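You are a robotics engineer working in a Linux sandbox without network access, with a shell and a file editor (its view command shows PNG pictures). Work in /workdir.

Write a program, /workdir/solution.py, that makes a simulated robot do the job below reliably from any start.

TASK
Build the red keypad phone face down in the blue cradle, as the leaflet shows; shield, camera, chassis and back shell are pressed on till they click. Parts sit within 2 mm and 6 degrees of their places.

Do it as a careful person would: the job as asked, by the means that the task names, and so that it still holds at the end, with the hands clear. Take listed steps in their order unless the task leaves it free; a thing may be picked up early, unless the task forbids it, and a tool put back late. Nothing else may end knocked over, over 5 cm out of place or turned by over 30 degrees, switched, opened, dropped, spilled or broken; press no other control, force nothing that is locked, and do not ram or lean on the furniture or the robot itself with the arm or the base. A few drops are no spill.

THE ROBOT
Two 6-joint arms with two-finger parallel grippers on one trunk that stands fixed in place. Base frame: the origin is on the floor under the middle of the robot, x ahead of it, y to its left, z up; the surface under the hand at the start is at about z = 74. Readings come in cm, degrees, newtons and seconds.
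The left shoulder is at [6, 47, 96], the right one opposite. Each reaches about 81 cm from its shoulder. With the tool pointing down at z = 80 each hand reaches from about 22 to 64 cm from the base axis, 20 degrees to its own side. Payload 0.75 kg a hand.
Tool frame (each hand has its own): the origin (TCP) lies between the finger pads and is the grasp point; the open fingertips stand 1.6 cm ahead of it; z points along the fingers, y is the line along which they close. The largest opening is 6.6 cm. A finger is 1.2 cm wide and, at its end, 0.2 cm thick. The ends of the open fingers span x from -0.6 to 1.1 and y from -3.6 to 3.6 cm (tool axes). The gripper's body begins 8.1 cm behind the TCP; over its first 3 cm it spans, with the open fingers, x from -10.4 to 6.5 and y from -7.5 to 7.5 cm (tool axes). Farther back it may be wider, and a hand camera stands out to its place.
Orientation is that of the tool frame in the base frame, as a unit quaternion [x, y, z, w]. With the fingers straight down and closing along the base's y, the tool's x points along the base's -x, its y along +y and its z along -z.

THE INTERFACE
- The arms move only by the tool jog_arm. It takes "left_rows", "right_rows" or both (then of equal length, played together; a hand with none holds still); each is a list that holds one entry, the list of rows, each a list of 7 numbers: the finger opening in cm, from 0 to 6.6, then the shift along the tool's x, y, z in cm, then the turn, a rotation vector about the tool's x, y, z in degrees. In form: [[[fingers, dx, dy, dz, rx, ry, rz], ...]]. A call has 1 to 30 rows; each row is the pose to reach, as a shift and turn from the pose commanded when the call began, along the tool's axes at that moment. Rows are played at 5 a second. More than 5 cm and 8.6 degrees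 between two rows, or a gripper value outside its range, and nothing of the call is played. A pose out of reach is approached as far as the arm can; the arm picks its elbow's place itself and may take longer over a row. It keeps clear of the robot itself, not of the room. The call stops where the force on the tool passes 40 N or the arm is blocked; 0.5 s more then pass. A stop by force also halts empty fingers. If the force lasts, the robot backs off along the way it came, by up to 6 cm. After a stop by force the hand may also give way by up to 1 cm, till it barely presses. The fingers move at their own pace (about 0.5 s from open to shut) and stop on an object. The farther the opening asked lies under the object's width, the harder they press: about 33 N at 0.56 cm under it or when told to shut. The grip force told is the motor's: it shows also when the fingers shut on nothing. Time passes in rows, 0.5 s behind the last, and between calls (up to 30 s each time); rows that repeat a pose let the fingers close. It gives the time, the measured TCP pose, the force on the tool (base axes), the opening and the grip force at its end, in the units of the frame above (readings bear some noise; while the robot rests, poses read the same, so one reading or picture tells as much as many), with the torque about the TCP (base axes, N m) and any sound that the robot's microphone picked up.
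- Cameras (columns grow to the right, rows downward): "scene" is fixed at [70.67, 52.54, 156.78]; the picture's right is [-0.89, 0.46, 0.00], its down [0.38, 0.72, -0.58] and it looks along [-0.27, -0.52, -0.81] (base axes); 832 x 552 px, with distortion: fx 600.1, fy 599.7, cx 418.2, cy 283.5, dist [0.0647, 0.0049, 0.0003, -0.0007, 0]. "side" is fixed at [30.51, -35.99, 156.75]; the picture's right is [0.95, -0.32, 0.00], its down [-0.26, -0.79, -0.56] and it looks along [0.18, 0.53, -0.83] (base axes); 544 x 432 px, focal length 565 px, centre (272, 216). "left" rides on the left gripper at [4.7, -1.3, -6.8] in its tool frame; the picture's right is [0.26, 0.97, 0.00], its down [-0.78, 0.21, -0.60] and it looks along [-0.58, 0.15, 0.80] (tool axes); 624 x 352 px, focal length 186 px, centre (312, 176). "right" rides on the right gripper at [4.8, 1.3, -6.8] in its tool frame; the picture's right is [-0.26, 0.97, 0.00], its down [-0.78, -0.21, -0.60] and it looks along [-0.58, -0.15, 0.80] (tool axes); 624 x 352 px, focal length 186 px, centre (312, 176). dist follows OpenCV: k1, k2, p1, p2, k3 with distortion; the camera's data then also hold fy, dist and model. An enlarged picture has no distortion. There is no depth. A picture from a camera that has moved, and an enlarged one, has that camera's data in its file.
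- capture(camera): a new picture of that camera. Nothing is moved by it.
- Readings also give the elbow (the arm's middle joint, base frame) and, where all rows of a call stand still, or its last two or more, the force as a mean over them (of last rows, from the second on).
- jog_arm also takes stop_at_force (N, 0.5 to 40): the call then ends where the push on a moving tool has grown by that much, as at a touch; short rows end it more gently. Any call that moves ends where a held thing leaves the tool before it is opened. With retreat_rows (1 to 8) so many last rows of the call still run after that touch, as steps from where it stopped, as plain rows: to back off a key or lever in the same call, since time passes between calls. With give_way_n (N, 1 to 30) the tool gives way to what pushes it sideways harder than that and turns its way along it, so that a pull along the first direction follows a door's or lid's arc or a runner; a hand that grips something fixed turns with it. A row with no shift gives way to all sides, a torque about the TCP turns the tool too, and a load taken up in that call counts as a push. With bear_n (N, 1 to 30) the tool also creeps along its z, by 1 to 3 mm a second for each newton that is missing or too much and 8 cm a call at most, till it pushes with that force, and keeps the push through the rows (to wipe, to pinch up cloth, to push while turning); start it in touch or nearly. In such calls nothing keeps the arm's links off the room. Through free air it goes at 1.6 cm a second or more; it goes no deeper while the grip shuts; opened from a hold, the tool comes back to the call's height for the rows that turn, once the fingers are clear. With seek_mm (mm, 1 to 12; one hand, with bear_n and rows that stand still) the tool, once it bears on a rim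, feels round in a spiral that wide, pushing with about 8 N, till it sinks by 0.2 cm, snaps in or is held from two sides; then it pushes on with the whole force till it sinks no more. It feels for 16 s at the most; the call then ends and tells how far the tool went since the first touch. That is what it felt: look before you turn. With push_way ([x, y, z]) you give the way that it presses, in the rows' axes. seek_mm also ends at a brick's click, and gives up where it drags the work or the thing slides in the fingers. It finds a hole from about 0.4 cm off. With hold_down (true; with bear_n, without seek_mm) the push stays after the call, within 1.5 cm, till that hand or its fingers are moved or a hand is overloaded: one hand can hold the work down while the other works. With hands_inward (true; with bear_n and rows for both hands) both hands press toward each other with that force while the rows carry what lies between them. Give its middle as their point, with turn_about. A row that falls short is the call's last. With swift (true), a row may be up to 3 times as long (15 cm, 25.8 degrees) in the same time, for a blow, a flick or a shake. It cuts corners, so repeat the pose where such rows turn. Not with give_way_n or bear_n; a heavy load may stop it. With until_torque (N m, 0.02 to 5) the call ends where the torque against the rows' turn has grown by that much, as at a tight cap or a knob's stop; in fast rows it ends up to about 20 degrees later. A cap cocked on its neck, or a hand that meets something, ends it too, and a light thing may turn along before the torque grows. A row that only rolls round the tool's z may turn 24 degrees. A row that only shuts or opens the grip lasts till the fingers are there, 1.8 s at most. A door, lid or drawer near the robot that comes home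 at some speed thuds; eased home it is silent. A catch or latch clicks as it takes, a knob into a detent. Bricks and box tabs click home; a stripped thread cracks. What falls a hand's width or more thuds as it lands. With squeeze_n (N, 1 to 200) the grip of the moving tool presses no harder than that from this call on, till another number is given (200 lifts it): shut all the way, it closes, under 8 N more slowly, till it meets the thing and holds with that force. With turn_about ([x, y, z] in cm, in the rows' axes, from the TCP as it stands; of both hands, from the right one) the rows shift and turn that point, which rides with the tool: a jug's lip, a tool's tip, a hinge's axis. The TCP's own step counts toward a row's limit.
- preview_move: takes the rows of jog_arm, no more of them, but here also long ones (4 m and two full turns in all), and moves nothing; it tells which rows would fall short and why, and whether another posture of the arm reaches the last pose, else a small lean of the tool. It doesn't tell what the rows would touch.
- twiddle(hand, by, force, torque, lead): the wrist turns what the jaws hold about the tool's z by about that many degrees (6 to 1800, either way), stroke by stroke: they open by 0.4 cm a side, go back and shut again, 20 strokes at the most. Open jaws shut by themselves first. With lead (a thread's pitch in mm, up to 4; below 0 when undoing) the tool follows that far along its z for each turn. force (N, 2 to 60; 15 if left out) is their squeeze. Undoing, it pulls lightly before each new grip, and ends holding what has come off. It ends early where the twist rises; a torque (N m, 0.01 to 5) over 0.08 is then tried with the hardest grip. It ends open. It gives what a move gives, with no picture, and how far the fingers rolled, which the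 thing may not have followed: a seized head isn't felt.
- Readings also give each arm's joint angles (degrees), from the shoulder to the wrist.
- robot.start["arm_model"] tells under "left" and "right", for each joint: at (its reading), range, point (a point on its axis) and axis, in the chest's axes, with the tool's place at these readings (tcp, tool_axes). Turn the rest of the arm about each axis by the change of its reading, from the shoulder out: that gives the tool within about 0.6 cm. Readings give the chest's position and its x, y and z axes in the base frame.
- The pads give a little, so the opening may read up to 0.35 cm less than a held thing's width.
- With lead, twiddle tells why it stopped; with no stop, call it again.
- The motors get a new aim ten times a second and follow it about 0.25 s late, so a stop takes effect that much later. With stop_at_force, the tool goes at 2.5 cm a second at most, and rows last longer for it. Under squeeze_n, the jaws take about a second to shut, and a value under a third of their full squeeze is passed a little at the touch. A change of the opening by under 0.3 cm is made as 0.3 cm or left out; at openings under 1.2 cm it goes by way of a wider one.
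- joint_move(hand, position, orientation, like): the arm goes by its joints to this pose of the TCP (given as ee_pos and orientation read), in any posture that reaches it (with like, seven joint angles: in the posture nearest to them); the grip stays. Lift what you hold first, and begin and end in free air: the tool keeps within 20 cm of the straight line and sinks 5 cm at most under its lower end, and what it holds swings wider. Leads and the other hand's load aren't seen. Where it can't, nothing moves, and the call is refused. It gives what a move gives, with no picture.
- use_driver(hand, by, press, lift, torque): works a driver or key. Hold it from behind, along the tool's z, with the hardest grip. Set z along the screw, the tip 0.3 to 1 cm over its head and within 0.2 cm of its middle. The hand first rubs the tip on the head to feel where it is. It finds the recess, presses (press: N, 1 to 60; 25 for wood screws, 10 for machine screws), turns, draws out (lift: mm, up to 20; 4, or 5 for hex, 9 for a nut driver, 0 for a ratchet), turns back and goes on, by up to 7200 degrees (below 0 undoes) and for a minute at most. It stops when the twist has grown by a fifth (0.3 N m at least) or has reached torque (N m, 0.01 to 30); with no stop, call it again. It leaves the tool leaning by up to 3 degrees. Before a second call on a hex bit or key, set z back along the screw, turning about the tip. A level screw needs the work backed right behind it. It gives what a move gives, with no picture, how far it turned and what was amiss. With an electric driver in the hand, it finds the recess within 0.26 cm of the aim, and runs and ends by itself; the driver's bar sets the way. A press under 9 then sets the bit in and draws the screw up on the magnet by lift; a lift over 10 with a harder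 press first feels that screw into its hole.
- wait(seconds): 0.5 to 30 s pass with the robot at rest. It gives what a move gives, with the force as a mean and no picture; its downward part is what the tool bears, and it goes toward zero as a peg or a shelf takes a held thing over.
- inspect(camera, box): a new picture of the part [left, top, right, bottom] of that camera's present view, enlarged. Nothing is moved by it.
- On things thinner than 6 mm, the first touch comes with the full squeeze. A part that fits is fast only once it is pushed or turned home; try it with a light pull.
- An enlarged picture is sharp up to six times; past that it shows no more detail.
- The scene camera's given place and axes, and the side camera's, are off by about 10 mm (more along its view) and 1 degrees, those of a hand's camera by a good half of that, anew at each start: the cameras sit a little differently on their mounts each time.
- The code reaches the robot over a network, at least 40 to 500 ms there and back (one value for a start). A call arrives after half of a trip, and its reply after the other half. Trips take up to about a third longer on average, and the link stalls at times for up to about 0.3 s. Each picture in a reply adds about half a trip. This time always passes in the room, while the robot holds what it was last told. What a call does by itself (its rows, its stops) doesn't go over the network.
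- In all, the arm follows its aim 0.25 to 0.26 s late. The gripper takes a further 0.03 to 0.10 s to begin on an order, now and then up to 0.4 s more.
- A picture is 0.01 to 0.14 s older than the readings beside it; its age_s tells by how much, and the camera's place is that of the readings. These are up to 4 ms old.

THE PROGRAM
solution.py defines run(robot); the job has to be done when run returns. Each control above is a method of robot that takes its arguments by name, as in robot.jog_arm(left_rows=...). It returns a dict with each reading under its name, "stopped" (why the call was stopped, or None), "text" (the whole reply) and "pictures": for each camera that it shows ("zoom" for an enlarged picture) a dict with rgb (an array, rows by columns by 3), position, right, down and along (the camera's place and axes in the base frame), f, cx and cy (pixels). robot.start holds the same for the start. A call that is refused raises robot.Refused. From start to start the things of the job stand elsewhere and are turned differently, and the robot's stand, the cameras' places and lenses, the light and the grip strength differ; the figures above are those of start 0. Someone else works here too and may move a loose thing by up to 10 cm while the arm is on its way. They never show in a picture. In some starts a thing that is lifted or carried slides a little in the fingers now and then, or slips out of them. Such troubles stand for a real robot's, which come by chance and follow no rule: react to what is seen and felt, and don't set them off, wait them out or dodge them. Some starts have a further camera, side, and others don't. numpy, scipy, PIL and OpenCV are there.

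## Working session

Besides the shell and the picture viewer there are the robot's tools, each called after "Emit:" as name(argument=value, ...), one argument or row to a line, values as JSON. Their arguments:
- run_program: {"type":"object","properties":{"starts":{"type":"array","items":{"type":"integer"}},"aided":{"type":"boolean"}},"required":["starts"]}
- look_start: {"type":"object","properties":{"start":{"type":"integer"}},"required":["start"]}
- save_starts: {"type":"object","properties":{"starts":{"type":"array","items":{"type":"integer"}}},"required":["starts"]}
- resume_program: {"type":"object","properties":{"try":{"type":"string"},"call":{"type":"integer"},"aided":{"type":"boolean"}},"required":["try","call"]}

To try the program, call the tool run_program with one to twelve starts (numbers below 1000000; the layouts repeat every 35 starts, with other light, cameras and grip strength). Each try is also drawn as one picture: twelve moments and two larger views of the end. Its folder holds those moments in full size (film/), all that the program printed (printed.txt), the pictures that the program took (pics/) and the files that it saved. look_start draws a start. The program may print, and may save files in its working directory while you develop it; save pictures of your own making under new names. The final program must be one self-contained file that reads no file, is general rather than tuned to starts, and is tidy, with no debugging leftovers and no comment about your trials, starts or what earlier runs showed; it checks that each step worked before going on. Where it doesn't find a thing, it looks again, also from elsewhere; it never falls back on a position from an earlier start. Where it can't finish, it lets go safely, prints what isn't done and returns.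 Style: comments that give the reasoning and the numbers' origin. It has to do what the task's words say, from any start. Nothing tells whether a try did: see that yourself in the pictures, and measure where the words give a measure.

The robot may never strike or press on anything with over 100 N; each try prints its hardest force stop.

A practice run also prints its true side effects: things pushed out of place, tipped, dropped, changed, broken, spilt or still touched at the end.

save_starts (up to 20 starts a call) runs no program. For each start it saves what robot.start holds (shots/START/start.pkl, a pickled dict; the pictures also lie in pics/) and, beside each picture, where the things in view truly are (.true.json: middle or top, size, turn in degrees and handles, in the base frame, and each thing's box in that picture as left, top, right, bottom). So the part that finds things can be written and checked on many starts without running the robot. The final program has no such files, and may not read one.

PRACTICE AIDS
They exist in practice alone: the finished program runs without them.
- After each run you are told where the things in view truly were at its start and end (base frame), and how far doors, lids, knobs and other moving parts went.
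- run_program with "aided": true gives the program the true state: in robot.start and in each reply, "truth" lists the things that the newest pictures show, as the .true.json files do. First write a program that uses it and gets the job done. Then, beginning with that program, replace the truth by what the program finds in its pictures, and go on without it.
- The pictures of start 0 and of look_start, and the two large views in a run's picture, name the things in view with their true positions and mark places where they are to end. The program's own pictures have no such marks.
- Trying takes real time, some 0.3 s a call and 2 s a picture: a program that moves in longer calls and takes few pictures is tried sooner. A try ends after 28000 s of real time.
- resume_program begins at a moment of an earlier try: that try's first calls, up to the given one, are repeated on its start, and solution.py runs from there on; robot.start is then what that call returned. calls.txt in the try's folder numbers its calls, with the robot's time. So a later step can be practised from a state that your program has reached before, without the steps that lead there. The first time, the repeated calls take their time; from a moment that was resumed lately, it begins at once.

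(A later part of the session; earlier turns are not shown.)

```bash
cd /workdir && cat src/d_arm.py src/dev.py
```

```text
from a_geometry import *
from c_vision import *

# --------------------------------------------------------------------- arm

MOVING = [0, 1, 3, 4, 5, 6]  # the third of the seven joints is locked
# Friction: a joint stands still while its command minus its angle lies in a band, but for a slow creep toward the
# band's middle. Middle and half width in degrees, and the share crept in one call; fitted to small moves in free air.
BAND_MIDDLE = np.array([0.0, -1.48, -0.43, 0.05, -0.02, 0.05])
BAND_HALF = np.array([0.2, 1.22, 0.52, 0.13, 0.25, 0.23])
CREEP = np.array([0.11, 0.03, 0.15, 0.02, 0.08, 0.05])
# The robot plays each pose with a random error: so many degrees in each joint, and so many cm along the arm.
JITTER, REACH_JITTER = np.array([0.06, 0.17, 0.1, 0.12, 0.13, 0.17]), 0.06
STIFFNESS = np.array([1.5, 5.0, 6.5, 0.5, 2.5, 0.25])  # N m a degree, from pressing on the table
OPEN = 6.6
TIP = np.array([0.3, 0.0, 1.6])  # between the fingertips, in the tool's frame


class Linkage:
    """Kinematics of one arm in the base frame: waist, shoulder, elbow and a three-axis wrist."""

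    def __init__(self, start, hand):
        model = start["arm_model"][hand]
        points = np.array(model["point"])
        self.shoulder = points[1] + start["chest position"]
        upper = points[3] - points[1]
        self.upper, self.fore, self.hand = length(upper), length(points[5] - points[3]), length(model["tcp"] - points[5])
        # The upper arm is cranked: it leans forward by this much at a reading of zero.
        forward = np.cross(model["axis"][1], UP)
        self.crank = np.degrees(np.arctan2(upper @ forward, upper[2])) - model["at"][1]
        mirror = np.sign(model["axis"][0][2])
        self.signs = np.array([mirror, 1, 1, mirror, 1, mirror])
        self.limits = np.array(model["range"])[MOVING]
        self.farthest = self.limits[1, 1] - 0.3  # the shoulder's forward limit is what ends the reach

    def forward(self, joints):
        a = np.moveaxis(joints * self.signs, -1, 0)
        return (pose(place=self.shoulder) @ spin(2, a[0]) @ spin(1, a[1] + self.crank) @ shift(0, 0, self.upper)
                @ spin(1, a[2] - self.crank) @ shift(0, 0, self.fore)
                @ spin(2, a[3]) @ spin(1, a[4]) @ shift(0, 0, self.hand) @ spin(2, a[5]))

    def backward(self, T):
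        """Joint angles with the elbow up and the wrist bent down; a pose out of reach gives a straight arm."""
        wrist = T[..., :3, 3] - self.hand * T[..., :3, 2] - self.shoulder
        waist = np.degrees(np.arctan2(wrist[..., 1], wrist[..., 0]))
        bend = np.arccos(np.clip((length(wrist) ** 2 - self.upper ** 2 - self.fore ** 2) / (2 * self.upper * self.fore), -1, 1))
        lean = angle(wrist, UP) - np.degrees(np.arctan2(self.fore * np.sin(bend), self.upper + self.fore * np.cos(bend)))
        bend = np.degrees(bend)
        M = inverse(spin(2, waist) @ spin(1, lean + bend)) @ T
        wrist_angles = np.degrees([np.arctan2(M[..., 1, 2], M[..., 0, 2]), np.arccos(np.clip(M[..., 2, 2], -1, 1)),
                                   np.arctan2(M[..., 2, 1], -M[..., 2, 0])])
        return np.stack([waist, lean - self.crank, bend + self.crank, *wrist_angles], -1) * self.signs

    def room(self, joints):
        """Degrees left before a joint's limit, a nearly straight elbow or a nearly straight wrist."""
        to_limit = np.minimum(joints - self.limits[:, 0], self.limits[:, 1] - joints).min(-1)
        return np.minimum(to_limit, np.minimum((joints[..., 2] - self.crank - 18) / 2, joints[..., 4] - 15))


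class Arm:
    """One arm: where its tool truly is in the scene, learnt from its camera, and how to bring it somewhere."""

    # Errors to be learnt: the scene's pose in the base frame, joint zeros, sag of the joints under their load,
    # and a fixed error of the tool's frame. Their usual sizes come from fits to many views.
    DOUBT = np.r_[10, 10, 1, 0.7, 0.7, 8, np.full(6, 3.0), np.full(3, 0.7), np.full(3, 0.1), np.full(3, 0.4)]
    UNEXPLAINED = np.r_[np.full(3, 0.03), np.full(3, 0.08)]

    def __init__(self, robot, hand):
        self.robot, self.hand, self.linkage = robot, hand, Linkage(robot.start, hand)
        self.side = np.sign(self.linkage.shoulder[1])
        self.snaps, self.held, self.other = 0, None, None
        self.read(robot.start)
        self.command, self.opening = self.linkage.forward(self.joints), OPEN
        self.read_mount = inverse(self.command) @ Picture(robot.start["pictures"][hand]).read_pose
        self.mount, self.cast = self.read_mount, np.zeros(3)
        self.band_offset, self.jitter, self.adrift = np.zeros(6), np.zeros(6), False
        self.base, self.errors, self.error_spread = np.eye(4), np.zeros(len(self.DOUBT)), spread(self.DOUBT)
        self.fixes, self.leftover = [], np.zeros(6)
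        self.fingers = [Thing("finger", finger(side)) for side in SIDES]

    # ---- where the tool is

    def read(self, reply):
        tool = pose(Rotation.from_quat(reply[self.hand + "_orientation"]).as_matrix(), reply[self.hand + "_ee_pos"])
        self.joints, self.gap = self.linkage.backward(tool), reply[self.hand + "_finger_gap"]

    def _sagged(self, joints, errors):
        """True joint angles: the zeros are off, and shoulder, elbow and wrist yield with their level lever."""
        linkage, true = self.linkage, joints + errors[..., 6:12]
        upper = np.sin(np.radians(joints[..., 1] + linkage.crank))
        fore = np.sin(np.radians(joints[..., 1] + joints[..., 2]))
        hand = np.sin(np.radians(joints[..., 1] + joints[..., 2] + joints[..., 4] * np.cos(np.radians(joints[..., 3]))))
        true[..., [1, 2, 4]] += errors[..., 12:15] * vector(upper + fore + 0.3 * hand, fore + 0.3 * hand, hand)
        return true

    def _ends(self, errors):
        return inverse(nudged(self.base, errors[..., :6])), nudged(np.eye(4), errors[..., 15:])

    def _model(self, joints, errors):
        before, after = self._ends(errors)
        return before @ self.linkage.forward(self._sagged(joints, errors)) @ after

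    def _sensitivity(self, joints):
        """The modelled tool poses and their derivatives by the errors."""
        tools = self._model(joints[..., None, :], self.errors + 1e-3 * np.eye(len(self.errors) + 1, len(self.errors), -1))
        return tools[..., 0, :, :], np.swapaxes(difference(tools[..., 1:, :, :], tools[..., :1, :, :]), -1, -2) / 1e-3

    def _nearness(self, joints):
        """What the model left unexplained at the last fix still holds close to that posture."""
        return np.exp(-length(joints - self.fixes[-1][0]) / 25) if self.fixes else np.zeros(np.shape(joints)[:-1])

    def tool_at(self, joints):
        return nudged(self._model(joints, self.errors), self._nearness(joints)[..., None] * self.leftover)

    def joints_for(self, tools):
        before, after = self._ends(self.errors)
        true = self.linkage.backward(inverse(before) @ tools @ inverse(after))
        true = self.linkage.backward(
            inverse(before) @ nudged(tools, -self._nearness(true - self.errors[6:12])[..., None] * self.leftover) @ inverse(after))
        joints = true
        for _ in range(3):
            joints = joints + true - self._sagged(joints, self.errors)
        return joints

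    def room(self, tools):
        """Degrees that the joints have to spare at these tool poses; negative where they are out of reach."""
        joints = self.joints_for(tools)
        true_bend = self._sagged(joints, self.errors)[..., 2] - self.linkage.crank
        return np.minimum(self.linkage.room(joints), (true_bend - 18) / 2)

    @property
    def tool(self):
        return self.tool_at(self.joints)

    def tool_spread(self):
        slopes = self._sensitivity(self.joints)[1]
        return slopes @ self.error_spread @ slopes.T + spread(self.UNEXPLAINED * (2.5 - self._nearness(self.joints)))

    def learn(self, tool):
        """Note where the tool was seen to be, and fit the errors to all such fixes."""
        # Fixes from nearly the same posture share their error, so the newest stands for them all.
        self.fixes = [fix for fix in self.fixes if length(fix[0] - self.joints) > 6] + [(self.joints, tool)]
        joints, seen = map(np.array, zip(*self.fixes))
        for _ in range(3):
            tools, slopes = self._sensitivity(joints)
            misses = difference(seen, tools) / self.UNEXPLAINED
            weights = 1 / np.sqrt(1 + np.mean(misses ** 2, 1) / 100)[:, None]
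            rows = (slopes * (weights / self.UNEXPLAINED)[..., None]).reshape(-1, len(self.errors))
            self.error_spread = np.linalg.inv(rows.T @ rows + spread(1 / self.DOUBT))
            self.errors = self.errors + self.error_spread @ (rows.T @ (misses * weights).ravel() - self.errors / self.DOUBT ** 2)
        self.leftover = difference(tool, self._model(self.joints, self.errors))

    # ---- pictures

    def picture(self, point=None, across=None):
        """A new picture: the whole view, or an enlargement that is so many cm high at a point of the tool's frame."""
        if point is None:
            shot = self.robot.capture(camera=self.hand)["pictures"][self.hand]
        else:
            whole = Picture(self.robot.start["pictures"][self.hand])
            seen = carry(inverse(self.mount), point)
            half = whole.size / 2 * np.clip(across * whole.f / seen[2] / whole.size[1], 1 / 6, 1)
            middle = np.clip(whole.pixels(seen), half, whole.size - half)
            box = np.rint(np.r_[middle - half, middle + half]).astype(int).tolist()
            shot = self.robot.inspect(camera=self.hand, box=box)["pictures"]["zoom"]
        picture = Picture(shot, point is None)
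        picture.joints = self.joints = self.linkage.backward(picture.read_pose @ inverse(self.read_mount))
        return picture

    def riders(self, tool):
        """The fingers and what they hold, posed for this pose of the tool."""
        for thing, side in zip(self.fingers, SIDES):
            thing.pose = tool @ shift(0, side * self.gap / 2, 0)
        if self.held:
            self.held.pose = tool @ self.held.grip
        return self.fingers + [self.held] * bool(self.held)

    # ---- moving

    def release(self):
        """Note that the held part has left the fingers."""
        self.riders(self.tool)
        self.held.grip, self.held.known, self.held = None, False, None

    def heed(self, reply):
        """Take in the reply to a move. Raises Stopped if the robot has cut the move short."""
        self.read(reply)
        # A push fit snaps as it goes home and pops if it comes out again.
        sounds = reply["text"].partition("heard:")[2].partition("\n")[0]
        self.snaps += sounds.count("snap") - sounds.count("pop")
        short = "out of reach" in reply["text"]
        self.adrift |= short
        # After a stop the robot commands both arms to about where they are; only a move by the joints makes it certain.
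        for arm in (self, self.other) if reply["stopped"] else ():
            arm.read(reply)
            arm.command, arm.adrift = arm.linkage.forward(arm.joints + arm.band(arm.joints)[0]), True
        if self.held and (self.gap < 0.1 or "left the tool" in reply["text"]):
            self.release()
            raise Stopped
        if reply["stopped"] or short:
            raise Stopped

    def jog(self, commands, **options):
        """Play poses of the base frame as rows, with more between them where a step would be too long."""
        while len(commands):
            batch = [self.command]
            while len(commands) and len(batch) <= 30:
                step = difference(commands[0], batch[-1])
                pieces = int(max(length(step[:3]) / 4.5, length(step[3:]) / 8)) + 1
                batch.append(nudged(batch[-1], step / pieces))
                commands = commands[1:] if pieces == 1 else commands
            rows = difference(inverse(self.command) @ np.array(batch[1:]), np.eye(4))
            self.command = batch[-1]
            self.heed(self.robot.jog_arm(**{self.hand + "_rows": [[[self.opening, *row] for row in rows.tolist()]]}, **options))

    def jump(self, tool):
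        """A move by the joints, in free air, to a pose of the base frame."""
        with suppress(self.robot.Refused):
            reply = self.robot.joint_move(hand=self.hand, position=tool[:3, 3].tolist(),
                                          orientation=Rotation.from_matrix(tool[:3, :3]).as_quat().tolist(),
                                          like=np.insert(self.linkage.backward(tool), 2, 0).tolist())
            self.command, self.adrift = tool, False
            self.heed(reply)

    def grip(self, opening, seconds=0.5, **options):
        """Work the fingers, with a fine move that keeps their tips in place and down, and give them their time in a rest."""
        self.opening = float(np.clip(opening, 0, OPEN))
        self.edge(carry(self.tool, TIP) - 0.04 * UP, True, **options)
        self.heed(self.robot.wait(seconds=seconds))

    def band(self, joints):
        """Middles and half widths of the friction bands. The shoulder's sinks and widens as the arm reaches out."""
        lever = np.sin(np.radians(joints[..., 1] + self.linkage.crank)) + np.sin(np.radians(joints[..., 1] + joints[..., 2]))
        load = (lever - 1.6)[..., None] * np.eye(6)[1]
        return BAND_MIDDLE + self.band_offset - 0.9 * load, BAND_HALF + 0.5 * load

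    def follow(self, path, pace):
        """Go through joint angles, at pace cm a row. Each command leads by the band, so all joints set off together."""
        path = np.vstack([self.joints, path])
        steps = np.abs(difference(self.linkage.forward(path[1:]), self.linkage.forward(path[:-1])))
        cost = np.r_[0, np.cumsum(np.maximum(length(steps[:, :3]) / pace, length(steps[:, 3:]) / 6) + 1e-6)]
        # The first rows take up the bands, and the last ones slow down.
        marks = np.r_[0, 0, np.arange(0.4, cost[-1] - 0.5), max(cost[-1] - 0.25, cost[-1] * 0.7), cost[-1]]
        rows = np.array([np.interp(marks, cost, joint) for joint in path.T]).T
        ways = np.diff(rows[1:], axis=0)
        leads = np.clip(ways[np.clip(np.arange(len(rows)) - 2, 0, None)] / 0.03, -1, 1)
        middles, halves = self.band(rows)
        commands = rows + middles + leads * halves
        commands[0] = (commands[1] + self.linkage.backward(self.command)) / 2
        self.jog(self.linkage.forward(commands))
        self.jitter = np.zeros(6)

    def straight(self, tool, pace=0.8):
        """A straight move of the tool to a pose of the scene."""
        start = self.tool
        self.follow(self.joints_for(nudged(start, np.outer(np.linspace(0.1, 1, 10), difference(tool, start)))), pace)

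    def edge(self, goal, touching=False, upright=0.6, **options):
        """A fine move that brings the fingertips to a point; upright is the weight of a miss in height. The command is
        only shifted, since the robot plays turns with an error of about 0.3 degrees. The shift allows for the joints
        that will stick, and keeps the shoulder's command off its limit."""
        before, commanded = self.joints, self.linkage.backward(self.command)
        probes = 0.01 * np.eye(6)
        tools = self.tool_at(np.vstack([before, before + probes]))
        here = carry(tools, TIP)
        point_slopes, turn_slopes = (here[1:] - here[0]) / 0.01, difference(tools[1:], tools[0])[:, 3:] / 0.01
        command_slopes = (self.linkage.backward(nudged(self.command, probes[:3])) - commanded) / 0.01
        middle, half = self.band(before)
        along = REACH_JITTER * unit(carry(self.command, [0, 0, -self.linkage.hand]) - self.linkage.shoulder) @ command_slopes
        draws = DICE.normal(size=(20, 1, 7)) @ np.vstack([np.diag(JITTER), along])
        draws = np.vstack([draws, -draws])

        def slack(shifts):
            """Each joint's command, counted from the middle of its band. A small shift keeps most of the last error."""
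            return commanded + shifts @ command_slopes - middle - before + 0.8 * np.exp(-length(shifts) / 1.5)[..., None] * self.jitter

        def motion(slacks):
            return slacks - np.clip(slacks, -half, half) * (1 - CREEP)

        def merit(shifts):
            moved = motion(slack(shifts) + draws)
            miss = (here[0] + moved @ point_slopes - goal) * [1, 1, upright]
            beyond = np.maximum(commanded[1] + shifts @ command_slopes[:, 1] - self.linkage.farthest, 0)
            return -np.mean(length(miss) ** 2 + (0.04 * length(moved @ turn_slopes)) ** 2, 0) - (0.01 * length(shifts)) ** 2 - beyond ** 2

        way = self.base[:3, :3] @ (goal - here[0])
        step = max((climb(merit, way, spread([size] * 3), 9) for size in (0.2, 0.8)), key=lambda found: found[1])[0]
        # A row that stands still makes the wrist wander, by 1 mm at the tips.
        step, pieces = unit(step) * max(length(step), 0.04), int(length(step) / 0.25) + 1
        self.jog(nudged(self.command, np.outer(np.arange(1, pieces + 1) / pieces, np.r_[step, 0, 0, 0])), **options)
        if not touching:
            # How each joint has moved tells the error that it was played with; a little of that error is lasting.
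            usual, grid = np.hypot(JITTER, along), np.linspace(-4, 4, 41)[:, None]
            guesses = slack(step) + grid * usual
            odds = np.exp(-0.5 * grid ** 2) * (np.exp(-0.5 * ((motion(guesses) + before - self.joints) / (0.06 + 0.15 * usual)) ** 2) + 1e-9)
            error = np.sum(odds * guesses, 0) / odds.sum(0) - (self.linkage.backward(self.command) - middle - before)
            self.jitter, self.band_offset = 0.9 * error, 0.98 * self.band_offset - 0.1 * error

    def bear_down(self, point, forces, snaps):
        """Press with a point of the tool's frame that rests on something, harder and harder till so many snaps are
        heard or the point slides off. Each joint's command leads by its own share of the load: a command that is
        merely lowered would also push sideways, with some two thirds of the force."""
        heights = carry(self.linkage.forward(self.joints + 0.01 * np.eye(7, 6, -1)), point)[:, 2]
        per_newton = np.degrees(heights[0] - heights[1:]) / STIFFNESS
        rest, spot, wanted, last = self.linkage.backward(self.command), carry(self.tool, point), self.snaps + snaps, 0
        for force in np.minimum(forces, (self.linkage.farthest - rest[1]) / per_newton[1]):
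            ramp = np.r_[np.linspace(last, force, 6)[1:], force, force]
            self.jog(self.linkage.forward(rest + np.outer(ramp, per_newton)))
            last = force
            if self.snaps >= wanted or length((carry(self.tool, point) - spot)[:2]) > 0.3:
                break
        self.jog(self.linkage.forward(rest + np.outer(np.linspace(last, 0, 5)[1:], per_newton)))
# dev wrapper: logging, overlays, snapshots, resume
import os
os.environ['OPENBLAS_NUM_THREADS']='1'; os.environ['OMP_NUM_THREADS']='1'
import sys,time,pickle,traceback,functools,json,glob,re
import h_job,f_scene,d_arm,g_plan
from h_job import *
cv2.setNumThreads(1)
np.set_printoptions(precision=2,suppress=True,linewidth=220)
NAMES={'front housing':'housing','display module':'display','rubber keypad':'keypad','earpiece capsule':'earpiece','blue microphone':'microphone','green main board':'board','processor shield':'shield','camera module':'camera','brass buzzer motor':'buzzer','grey chassis':'chassis','round loudspeaker':'loudspeaker','white torch lamp':'lamp','yellow battery':'battery','red back shell':'shell'}
class G: f=None; calls=0; t=0; n=0; B=None; depth=0; truth={}; stops=[]
def log(*a):
    if G.f: print(f'[{G.calls} {G.t:.0f}]'+' '*G.depth,*a,file=G.f,flush=True)
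def fmt(T): return f'({T[0,3]:.2f} {T[1,3]:.2f} {T[2,3]:.2f} h{heading(T):.1f} t{tilt(T):.1f})'
class Proxy:
    def __init__(s,r): s._r=r; s.start=r.start; s.Refused=r.Refused
    def __getattr__(s,n):
        f=getattr(s._r,n)
        def g(**k):
            r=G.reply=f(**k); G.calls+=1; G.t=r.get('t',G.t)
            if r.get('stopped'): log('STOPPED',r['stopped']); G.stops.append(G.calls)
            extra=[l for l in r['text'].split('\n') if not re.match(r'(t:|left_|right_|chest|left joints|right joints|truth)',l)] if n not in('capture','inspect') else []
            extra=[l for l in extra if not l.startswith('stop')]
            if extra: log('TEXT',' | '.join(extra)[:400])
            for t in r.get('truth') or []:
                if isinstance(t,dict) and t.get('name') in NAMES: G.truth[NAMES[t['name']]]=t
            return r
        return g
def state(B):
    return dict(parts=[(p.pose,p.grip,p.spread,p.known) for p in B.scene.parts],active=B.active and B.active.hand,
        fitted=[p.name for p in B.scene.parts if p.fitted],misc=(B.taken_from,B.hold_seen),
        arms=[{**{k:v for k,v in vars(a).items() if k not in('robot','fingers','held','reply','whole','other')},'held':a.held and a.held.name} for a in B.arms])
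def restore(B,st):
    P={p.name:p for p in B.scene.parts}
    for p,s in zip(B.scene.parts,st['parts']): p.pose,p.grip,p.spread,p.known=s
    for a,s in zip(B.arms,st['arms']): vars(a).update({k:v for k,v in s.items() if k!='band'}); a.held=P.get(s['held'])
    B.active=next((a for a in B.arms if a.hand==st['active']),None); [setattr(p,'fitted',p.name in st['fitted']) for p in B.scene.parts]; B.taken_from,B.hold_seen=st.get('misc',(None,False))
def overlay(S,arm,pic,tool):
    tool=tool@inverse(arm.tool)@arm.tool_at(pic.joints); things=S.things()+arm.riders(tool)
    E=Edges(pic,tool@arm.mount,things,range(len(things)),spacing=5); im=(255*(pic.rgb[...,::-1]/255.)**0.7).astype(np.uint8).copy()
    if len(E.thing):
        off,m=E.search(3); w=weigh(off,m,np.zeros(len(m)),1.2)[1]
        for p,x in zip(E.pixel,w): cv2.circle(im,tuple(int(16*v) for v in p),12,(0,255,0) if x>.5 else (255,0,255),-1,cv2.LINE_AA,4)
    return im
def pack(p):
    return dict(png=cv2.imencode('.jpg',p.rgb,[cv2.IMWRITE_JPEG_QUALITY,98,cv2.IMWRITE_JPEG_SAMPLING_FACTOR,cv2.IMWRITE_JPEG_SAMPLING_FACTOR_444])[1],f=p.f,centre=p.centre,read_pose=p.read_pose,joints=p.joints)
def unpack(d):
    T=d['read_pose']; p=Picture(dict(rgb=cv2.imdecode(d['png'],1),f=d['f'],cx=d['centre'][0]+.5,cy=d['centre'][1]+.5,right=T[:3,0],down=T[:3,1],along=T[:3,2],position=T[:3,3]),d['f']<200); p.joints=d['joints']; return p
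def wrap(cls,name,before=None,after=None,indent=True):
    f=getattr(cls,name)
    @functools.wraps(f)
    def g(*a,**k):
        c=before(*a,**k) if before else None; G.depth+=indent
        try: r=f(*a,**k)
        finally: G.depth-=indent
        if after: after(c,r,*a,**k)
        return r
    setattr(cls,name,g)
def install():
    def fit_b(S,arm,pics,tool,doubt,*a): return state(G.B),arm.held and arm.held.grip
    def fit_a(c,r,S,arm,pics,tool,doubt,*a):
        if sys._getframe(2).f_code.co_name=='refind' and S.shares.get(sys._getframe(2).f_locals['part'],0)<sys._getframe(2).f_locals['share']+0.08: return
        G.n+=1; near=[p for p in S.parts if p in S.shares and length(p.centre()-r[:3,3])<7]
        log(f'fit#{G.n} {arm.hand[0]} agr{S.agreement:.2f} inn',difference(r,arm.tool),' '.join(f'{p.name[:5]}{S.shares[p]:.2f}' for p in near),*(('grip',difference(arm.held.grip,c[1])) if arm.held else ()))
        im=np.hstack([overlay(S,arm,p,r) for p in pics]); arm.riders(r)
        cv2.imwrite(f'look/{G.n:03}.jpg',cv2.putText(im,str(G.n),(4,16),0,.55,(0,255,255)),[cv2.IMWRITE_JPEG_QUALITY,88])
        pickle.dump(dict(state=c[0],hand=arm.hand,pics=[pack(p) for p in pics],tool=tool,doubt=doubt,out=r),open(f'look/{G.n:03}.pkl','wb'))
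    wrap(Scene,'fit',fit_b,fit_a)
    def rest_a(c,r,bd,part,spot,relief):
        log('resting',part.name,spot,' '.join(f'{v:.2f}{fmt(T)}' for v,T,_ in r[:3]))
        G.n+=1; pickle.dump(dict(state=state(G.B),hand=G.B.active.hand,pics=[pack(bd.picture)],part=part.name,spot=spot),open(f'look/{G.n:03}r.pkl','wb'))
    wrap(Backdrop,'resting',None,rest_a)
    wrap(Scene,'find',None,lambda c,r,S,arm,p,w,*a: log('find',p.name,r,fmt(p.pose)))
    wrap(Scene,'refind',lambda S,a,p,*x: p.pose,lambda c,r,S,a,p,*x: log('refind',p.name,difference(p.pose,c)) if c is not p.pose else None)
    wrap(Scene,'settle',lambda S,a,p,*x: (p.pose,S.shares.get(p,0)),lambda c,r,S,a,p,*x: log('settle',p.name,'was',difference(c[0],p.twin(p.goal(),c[0])),f'{c[1]:.2f}','kept' if c[0] is p.pose else f'now {S.shares.get(p,0):.2f}'))
    wrap(h_job,'calibrate_mount',None,lambda c,r,arm: log('mount',round(r,2),difference(arm.mount,arm.read_mount)))
    wrap(Builder,'hunt',lambda B,p,*x: log('hunt',p.name))
    def pick_b(B,arm,p,g):
        pickle.dump(state(B),open(f'state_{G.calls}.pkl','wb')); t=p.pose@g; log('PICK',p.name,fmt(p.pose),arm.hand,f'lean{180-tilt(t):.0f} camlow{t[2,0]<0} room{float(arm.room(t)):.1f} tip',carry(g,TIP),f'z{carry(g,TIP_CORNERS)[:,2].min():.2f} w{grip_width(p,g):.2f}')
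    wrap(Builder,'pick',pick_b,lambda c,r,B,arm,p,g: log('picked',bool(arm.held),p.known,'gap',arm.gap,*(('vs plan',difference(inverse(p.grip),g)) if arm.held else ())))
    def put_b(B,arm,place,precise):
        p=arm.held; log('PUT',p.name,fmt(place()),precise,f'room{float(arm.room(place()@inverse(p.grip))):.1f}'); return p
    def put_a(p,r,B,arm,place,precise): log('put done' if not arm.held else 'put REPLAN',precise,p.known,fmt(p.pose),'off',difference(p.pose,p.twin(p.goal() if precise else place(),p.pose)))
    wrap(Builder,'put',put_b,put_a)
    a0=Builder.aim
    def aim(B,arm,place,planned):
        try: r=a0(B,arm,place,planned)
        except Stopped: log('put REPLAN',difference(arm.held.grip,planned),B.hold_seen); raise
        log('aim',difference(arm.held.pose,arm.held.twin(place(),arm.held.pose)),'raised',round((r@arm.held.grip)[2,3]-place()[2,3],2)); return r
    Builder.aim=aim
    wrap(Builder,'check',None,lambda c,r,B,arm,p,*x: r or log('CHECK FAILED',p.name,B.scene.shares.get(p)))
    wrap(Scene,'look',None,lambda c,r,S,*x: r or log('LOOK FAILED'),False)
    wrap(Scene,'orient',lambda S,a,p,*x: p.pose,lambda c,r,S,a,p,*x: log('ORIENT',p.name,fmt(c),'->',fmt(p.pose)) if length(difference(p.twin(p.pose,c),c)[3:])>30 else None)
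    wrap(Builder,'confirm',lambda B,ps: log('confirm'),lambda c,r,B,ps: log('confirmed',r is None,r and r.name,*[f'{p.name}:{B.scene.shares.get(p,0):.2f}{p.offset()[:3]}' for p in ps]))
    wrap(Builder,'refit',lambda B,p: log('REFIT',p.name,p.known,p.offset()),lambda c,r,B,p: log('refitted',p.name,p.offset()))
    f0=Builder.land
    def land(*a): r=f0(*a); log('land' if r else 'land CAUGHT',carry(a[0].tool,TIP)-carry(a[1],TIP)); return r
    Builder.land=staticmethod(land)
    wrap(Builder,'press',lambda B,p: (pickle.dump(state(B),open(f'state_{G.calls}.pkl','wb')),log('PRESS',p.name)),lambda c,r,B,p: log('pressed',[a.snaps for a in B.arms],'off',difference(p.pose,p.twin(p.goal(),p.pose))))
    wrap(Arm,'edge',lambda a,goal,*x,**k: goal-carry(a.tool,TIP),lambda c,r,a,goal,*x,**k: log('edge want',c,'miss',carry(a.tool,TIP)-goal,'F',G.reply[a.hand+'_ft_force']))
    wrap(Arm,'straight',None,lambda c,r,a,T,*x,**k: log('straight miss',difference(a.tool,T),'band',a.band_offset))
    wrap(Arm,'grip',lambda a,*x,**k: carry(a.tool,TIP),lambda c,r,a,o,*x,**k: log('grip',round(float(o),2),'gap',a.gap,'force',G.reply[a.hand+'_grasp_force'],'moved',carry(a.tool,TIP)-c))
    def jog_a(c,r,a,cmds,**k):
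        if sys._getframe(2).f_code.co_name=='bear_down': log('bear tip',carry(a.tool,TIP),'F',G.reply[a.hand+'_ft_force'])
        pickle.dump(dict(call=G.calls,hand=a.hand,t=G.t,before=c[0],cmd0=a.linkage.backward(c[1]),band=c[2],cmds=a.linkage.backward(cmds),after=a.joints,ok=r,opt=k,why=sys._getframe(2).f_code.co_name,F=G.reply[a.hand+'_ft_force'],held=a.held and a.held.name),G.moves); G.moves.flush()
    G.moves=open('moves.pkl','wb'); wrap(Arm,'jog',lambda a,*x,**k:(a.joints,a.command,a.band_offset.copy()),jog_a,False)
    def part_b(B,p):
        log('=====',p.name); pickle.dump(state(B),open(f'state_{G.calls}.pkl','wb'))
    wrap(Builder,'fit',part_b)
    wrap(Builder,'survey',None,lambda c,r,B: compare(B))
def main(robot,script,resume=None):
    os.makedirs('look',exist_ok=True); G.f=open('log.txt','w'); install(); t0=time.time()
    P=Proxy(robot)
    if resume: P.start=pickle.load(open(os.path.dirname(resume)+'/start.pkl','rb'))
    pickle.dump(dict(P.start),open('start.pkl','wb'))
    B=G.B=Builder(P)
    if resume:
        restore(B,pickle.load(open(resume,'rb'))); G.calls=int(re.findall(r'state_(\d+)',resume)[0])
    try: script(B)
    except Exception: print(''.join(traceback.format_exc().splitlines(True)[-5:])[-500:]); log(traceback.format_exc())
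    pickle.dump(state(B),open(f'state_{G.calls}.pkl','wb'))
    print(f'calls {G.calls} t {G.t:.0f} real {time.time()-t0:.0f} cpu {time.process_time():.0f} stops {G.stops} fitted {sum(p.fitted for p in B.scene.parts)}')
def layout_truth(s):
    T={}
    for f in glob.glob(f'/workdir/shots/{s%35}/pics/*.true.json'):
        for t in json.load(open(f))['things']:
            if t['name'] in NAMES: T[NAMES[t['name']]]=t
    h=T['housing']['centre']; o=np.array([min((46.5,51.5),key=lambda v:abs(v+6.5-h[0])),min((12,7,2,-3),key=lambda v:abs(v+10-h[1])),74])
    return T,o
def compare(B):
    T,o=layout_truth(int(re.findall(r'start(\d+)',os.getcwd())[0])); bad=[]
    for p in B.scene.parts:
        if p.name not in T: continue
        t=T[p.name]; d=p.centre()-(np.array(t['centre'])-o); dy=wrapped(heading(p.pose)-t['yaw']-90,p.period) if p.period else 0
        line=f"{p.name} {p.known} d{d} yaw{dy:.0f} tilt{tilt(p.pose):.0f}/{t['tilt']}"; log(line)
        if not p.known or length(d)>.2 or abs(tilt(p.pose)-t['tilt'])>4 or abs(dy)>3: bad.append(line)
    print('survey:',bad or 'ok')
```

```bash
cd /workdir && ls runs/037_start42/ | tr '\n' ' ' && grep -n "=====" runs/037_start42/log.txt && cat src/a_geometry.py
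```

```text
calls.txt film film.png log.txt look moves.pkl pics printed.txt solution.py start.pkl state_1034.pkl state_1050.pkl state_1060.pkl state_1100.pkl state_1146.pkl state_1195.pkl state_132.pkl state_1372.pkl state_1375.pkl state_1418.pkl state_1437.pkl state_156.pkl state_299.pkl state_335.pkl state_351.pkl state_426.pkl state_494.pkl state_536.pkl state_554.pkl state_611.pkl state_663.pkl state_708.pkl state_724.pkl state_761.pkl state_772.pkl state_809.pkl state_83.pkl state_852.pkl state_867.pkl state_923.pkl state_973.pkl state_989.pkl 145:[83 111] ===== housing
196:[132 157] ===== display
371:[299 308] ===== keypad
500:[426 463] ===== earpiece
579:[494 530] ===== microphone
701:[611 664] ===== board
754:[663 727] ===== shield
819:[724 803] ===== camera
974:[867 1022] ===== buzzer
1032:[923 1084] ===== chassis
1101:[989 1165] ===== loudspeaker
1146:[1034 1226] ===== lamp
1320:[1195 1450] ===== battery
1510:[1372 1626] ===== loudspeaker
1520:[1375 1631] ===== shell
from contextlib import suppress

import cv2
import numpy as np
from scipy.spatial import ConvexHull
from scipy.spatial.transform import Rotation

# ---------------------------------------------------------------- geometry
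# Lengths are in cm and angles in degrees. Poses are 4 x 4 matrices; most helpers also take stacks of them.

UP = np.array([0.0, 0.0, 1.0])
DICE = np.random.default_rng(0)


class Trouble(Exception):
    """A step can't be done; the text says why."""


class Stopped(Exception):
    """A step has been cut short: the hand has met something, or a part has slipped in it."""


def pose(axes=np.eye(3), place=(0, 0, 0)):
    T = np.zeros(np.broadcast_shapes(np.shape(axes)[:-2], np.shape(place)[:-1]) + (4, 4))
    T[..., :3, :3], T[..., :3, 3], T[..., 3, 3] = axes, place, 1
    return T


def vector(x, y, z):
    return np.stack(np.broadcast_arrays(x, y, z), -1).astype(float)


def shift(x, y, z):
    return pose(place=vector(x, y, z))


def spin(axis, degrees):
    """A turn about the x, y or z axis (0, 1, 2)."""
    T = pose(place=np.zeros(np.shape(degrees) + (3,)))
    i, j = (axis + 1) % 3, (axis + 2) % 3
    T[..., i, i] = T[..., j, j] = np.cos(np.radians(degrees))
    T[..., j, i] = np.sin(np.radians(degrees))
    T[..., i, j] = -T[..., j, i]
    return T


def inverse(T):
    back = np.swapaxes(T[..., :3, :3], -1, -2)
    return pose(back, -np.einsum("...ij,...j->...i", back, T[..., :3, 3]))


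def carry(T, points):
    """One point, or all of a list of points, taken through each pose."""
    points = np.asarray(points, float)
    moved = points @ np.swapaxes(T[..., :3, :3], -1, -2)
    return moved + (T[..., :3, 3] if points.ndim == 1 else T[..., None, :3, 3])


def turn(vectors):
    """The rotation matrices of rotation vectors."""
    vectors = np.asarray(vectors, float)
    return Rotation.from_rotvec(vectors.reshape(-1, 3), degrees=True).as_matrix().reshape(vectors.shape + (3,))


def turn_vector(R):
    return Rotation.from_matrix(R.reshape(-1, 3, 3)).as_rotvec(degrees=True).reshape(R.shape[:-1])


def nudged(T, step, about=None):
    """T shifted by step[:3] and turned by step[3:] about a point (its origin if none), in outer axes."""
    step = np.asarray(step, float)
    about = T[..., :3, 3] if about is None else about
    R = turn(step[..., 3:])
    return pose(R @ T[..., :3, :3], about + np.einsum("...ij,...j->...i", R, T[..., :3, 3] - about) + step[..., :3])


def difference(T, base):
    """The step that nudges base into T."""
    turning = turn_vector(T[..., :3, :3] @ np.swapaxes(base[..., :3, :3], -1, -2))
    return np.concatenate([T[..., :3, 3] - base[..., :3, 3], turning], -1)


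def spread(*deviations):
    """The covariance of independent errors."""
    return np.diag(np.square(np.hstack(deviations).astype(float)))


def lattice(*axes):
    """All combinations of the values, one to a row."""
    return np.stack(np.meshgrid(*axes, indexing="ij"), -1).reshape(-1, len(axes))


def climb(score, middle, covariance, rounds=6, draws=300):
    """Find a high point of score by drawing candidates and narrowing down on the best tenth each round."""
    for _ in range(rounds):
        trials = DICE.multivariate_normal(middle, covariance, draws, method="eigh")
        trials[0] = middle
        values = score(trials)
        best = np.argsort(-values)[:draws // 10]
        middle = trials[best[:draws // 30]].mean(0)
        covariance = 0.1 * covariance + np.cov(trials[best].T)
    return trials[best[0]], values[best[0]]


def length(v):
    return np.linalg.norm(v, axis=-1)


def unit(v):
    v = np.asarray(v, float)
    return v / np.maximum(length(v), 1e-12)[..., None]


def angle(a, b):
    return np.degrees(np.arccos(np.clip(np.sum(unit(a) * unit(b), -1), -1, 1)))


def heading(T):
    return np.degrees(np.arctan2(T[..., 1, 0] - T[..., 0, 1], T[..., 0, 0] + T[..., 1, 1]))


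def tilt(T):
    return angle(T[..., :3, 2], UP)


def wrapped(degrees, period=360):
    return (degrees + period / 2) % period - period / 2


class Solid:
    """A convex body between two polygons with matching corners (anticlockwise seen from above)."""

    def __init__(self, low, high, paint, flat=False, trust=1.0):
        low, high = np.asarray(low, float), np.asarray(high, float)
        n = len(low)
        self.paint, self.flat, self.trust = paint, flat, trust
        self.corners = np.vstack([low, high])
        self.middle = self.corners.mean(0)
        self.radius = length(self.corners - self.middle).max()
        ring = np.arange(n)
        after, before = (ring + 1) % n, (ring - 1) % n
        sides = unit(np.cross(high[after] - low, high - low[after]))
        ends = [unit(np.cross(p - p.mean(0), p[after] - p.mean(0)).sum(0)) for p in (low, high)]
        self.normals = np.vstack([sides, *ends])
        spots = np.vstack([(low + high[after]) / 2, low.mean(0), high.mean(0)])
        self.normals *= np.sign(np.sum(self.normals * (spots - self.middle), 1))[:, None]
        self.offsets = (self.corners @ self.normals.T).max(0)
        # An edge is two corners and its two faces; a flat marking has only its upper outline.
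        self.edges = np.c_[ring + n, after + n, ring, np.full(n, n + 1)]
        if not flat:
            self.edges = np.vstack([self.edges, np.c_[ring, after, ring, np.full(n, n)],
                                    np.c_[ring, ring + n, ring, before]])

    def pierce(self, origin, rays):
        """For rays from one point: how far each goes till it enters (inf if it misses), and through which face."""
        rate = rays @ self.normals.T
        with np.errstate(divide="ignore", invalid="ignore"):
            reach = (self.offsets - self.normals @ origin) / rate
        entries = np.where(rate < 0, reach, -np.inf)
        face = entries.argmax(1)
        entry = entries[np.arange(len(rays)), face]
        leave = np.where(rate >= 0, reach, np.inf).min(1)
        return np.where((entry < leave) & (entry > 0), entry, np.inf), face

    def moved(self, T):
        return Solid(*np.split(carry(T, self.corners), 2), self.paint, self.flat, self.trust)


def oblong(x, y, long, wide, corner=0.0):
    """The outline of a rectangle with its middle at x, y and, if wanted, round corners."""
    outline = []
    for k, (sx, sy) in enumerate(((1, 1), (-1, 1), (-1, -1), (1, -1))):
        for a in np.radians(90 * k + (np.linspace(0, 90, 6) if corner else np.zeros(1))):
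            outline.append([x + sx * (long / 2 - corner) + corner * np.cos(a),
                            y + sy * (wide / 2 - corner) + corner * np.sin(a)])
    return np.array(outline)


def circle(x, y, across):
    a = np.arange(20) * np.pi / 10
    # Corners 0.8 % beyond the circle put the polygon's sides on it on average.
    return np.c_[x + across * 0.504 * np.cos(a), y + across * 0.504 * np.sin(a)]


def prism(outline, bottom, top, paint, upper=None, **more):
    upper = outline if upper is None else upper
    return Solid(np.c_[outline, np.full(len(outline), bottom)], np.c_[upper, np.full(len(upper), top)], paint, **more)


def marking(outline, height, paint, **more):
    return prism(outline, height, height + 0.003, paint, flat=True, **more)


class Thing:
    """Solids that move together; pose is in the frame of the scene, which is the cradle's."""

    def __init__(self, name, solids, at=None):
        self.name, self.solids = name, solids
        self.pose = np.eye(4) if at is None else at
        self.corners = np.vstack([s.corners for s in solids])
        self.low, self.high = self.corners.min(0), self.corners.max(0)
        self.middle, self.size = (self.low + self.high) / 2, self.high - self.low
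        self.middles = np.array([s.middle for s in solids])
        self.radii = np.array([s.radius for s in solids])
        self.ends = np.vstack([s.corners[s.edges[:, :2]] for s in solids])
        self.edge_normals = np.vstack([s.normals[s.edges[:, 2:]] for s in solids])
        self.edge_solid = np.concatenate([np.full(len(s.edges), k) for k, s in enumerate(solids)])
        # Facets of a round wall meet at 18 degrees: such edges show only as the outline.
        self.smooth = np.sum(self.edge_normals[:, 0] * self.edge_normals[:, 1], 1) > 0.9

    def centre(self):
        return carry(self.pose, self.middle)
```

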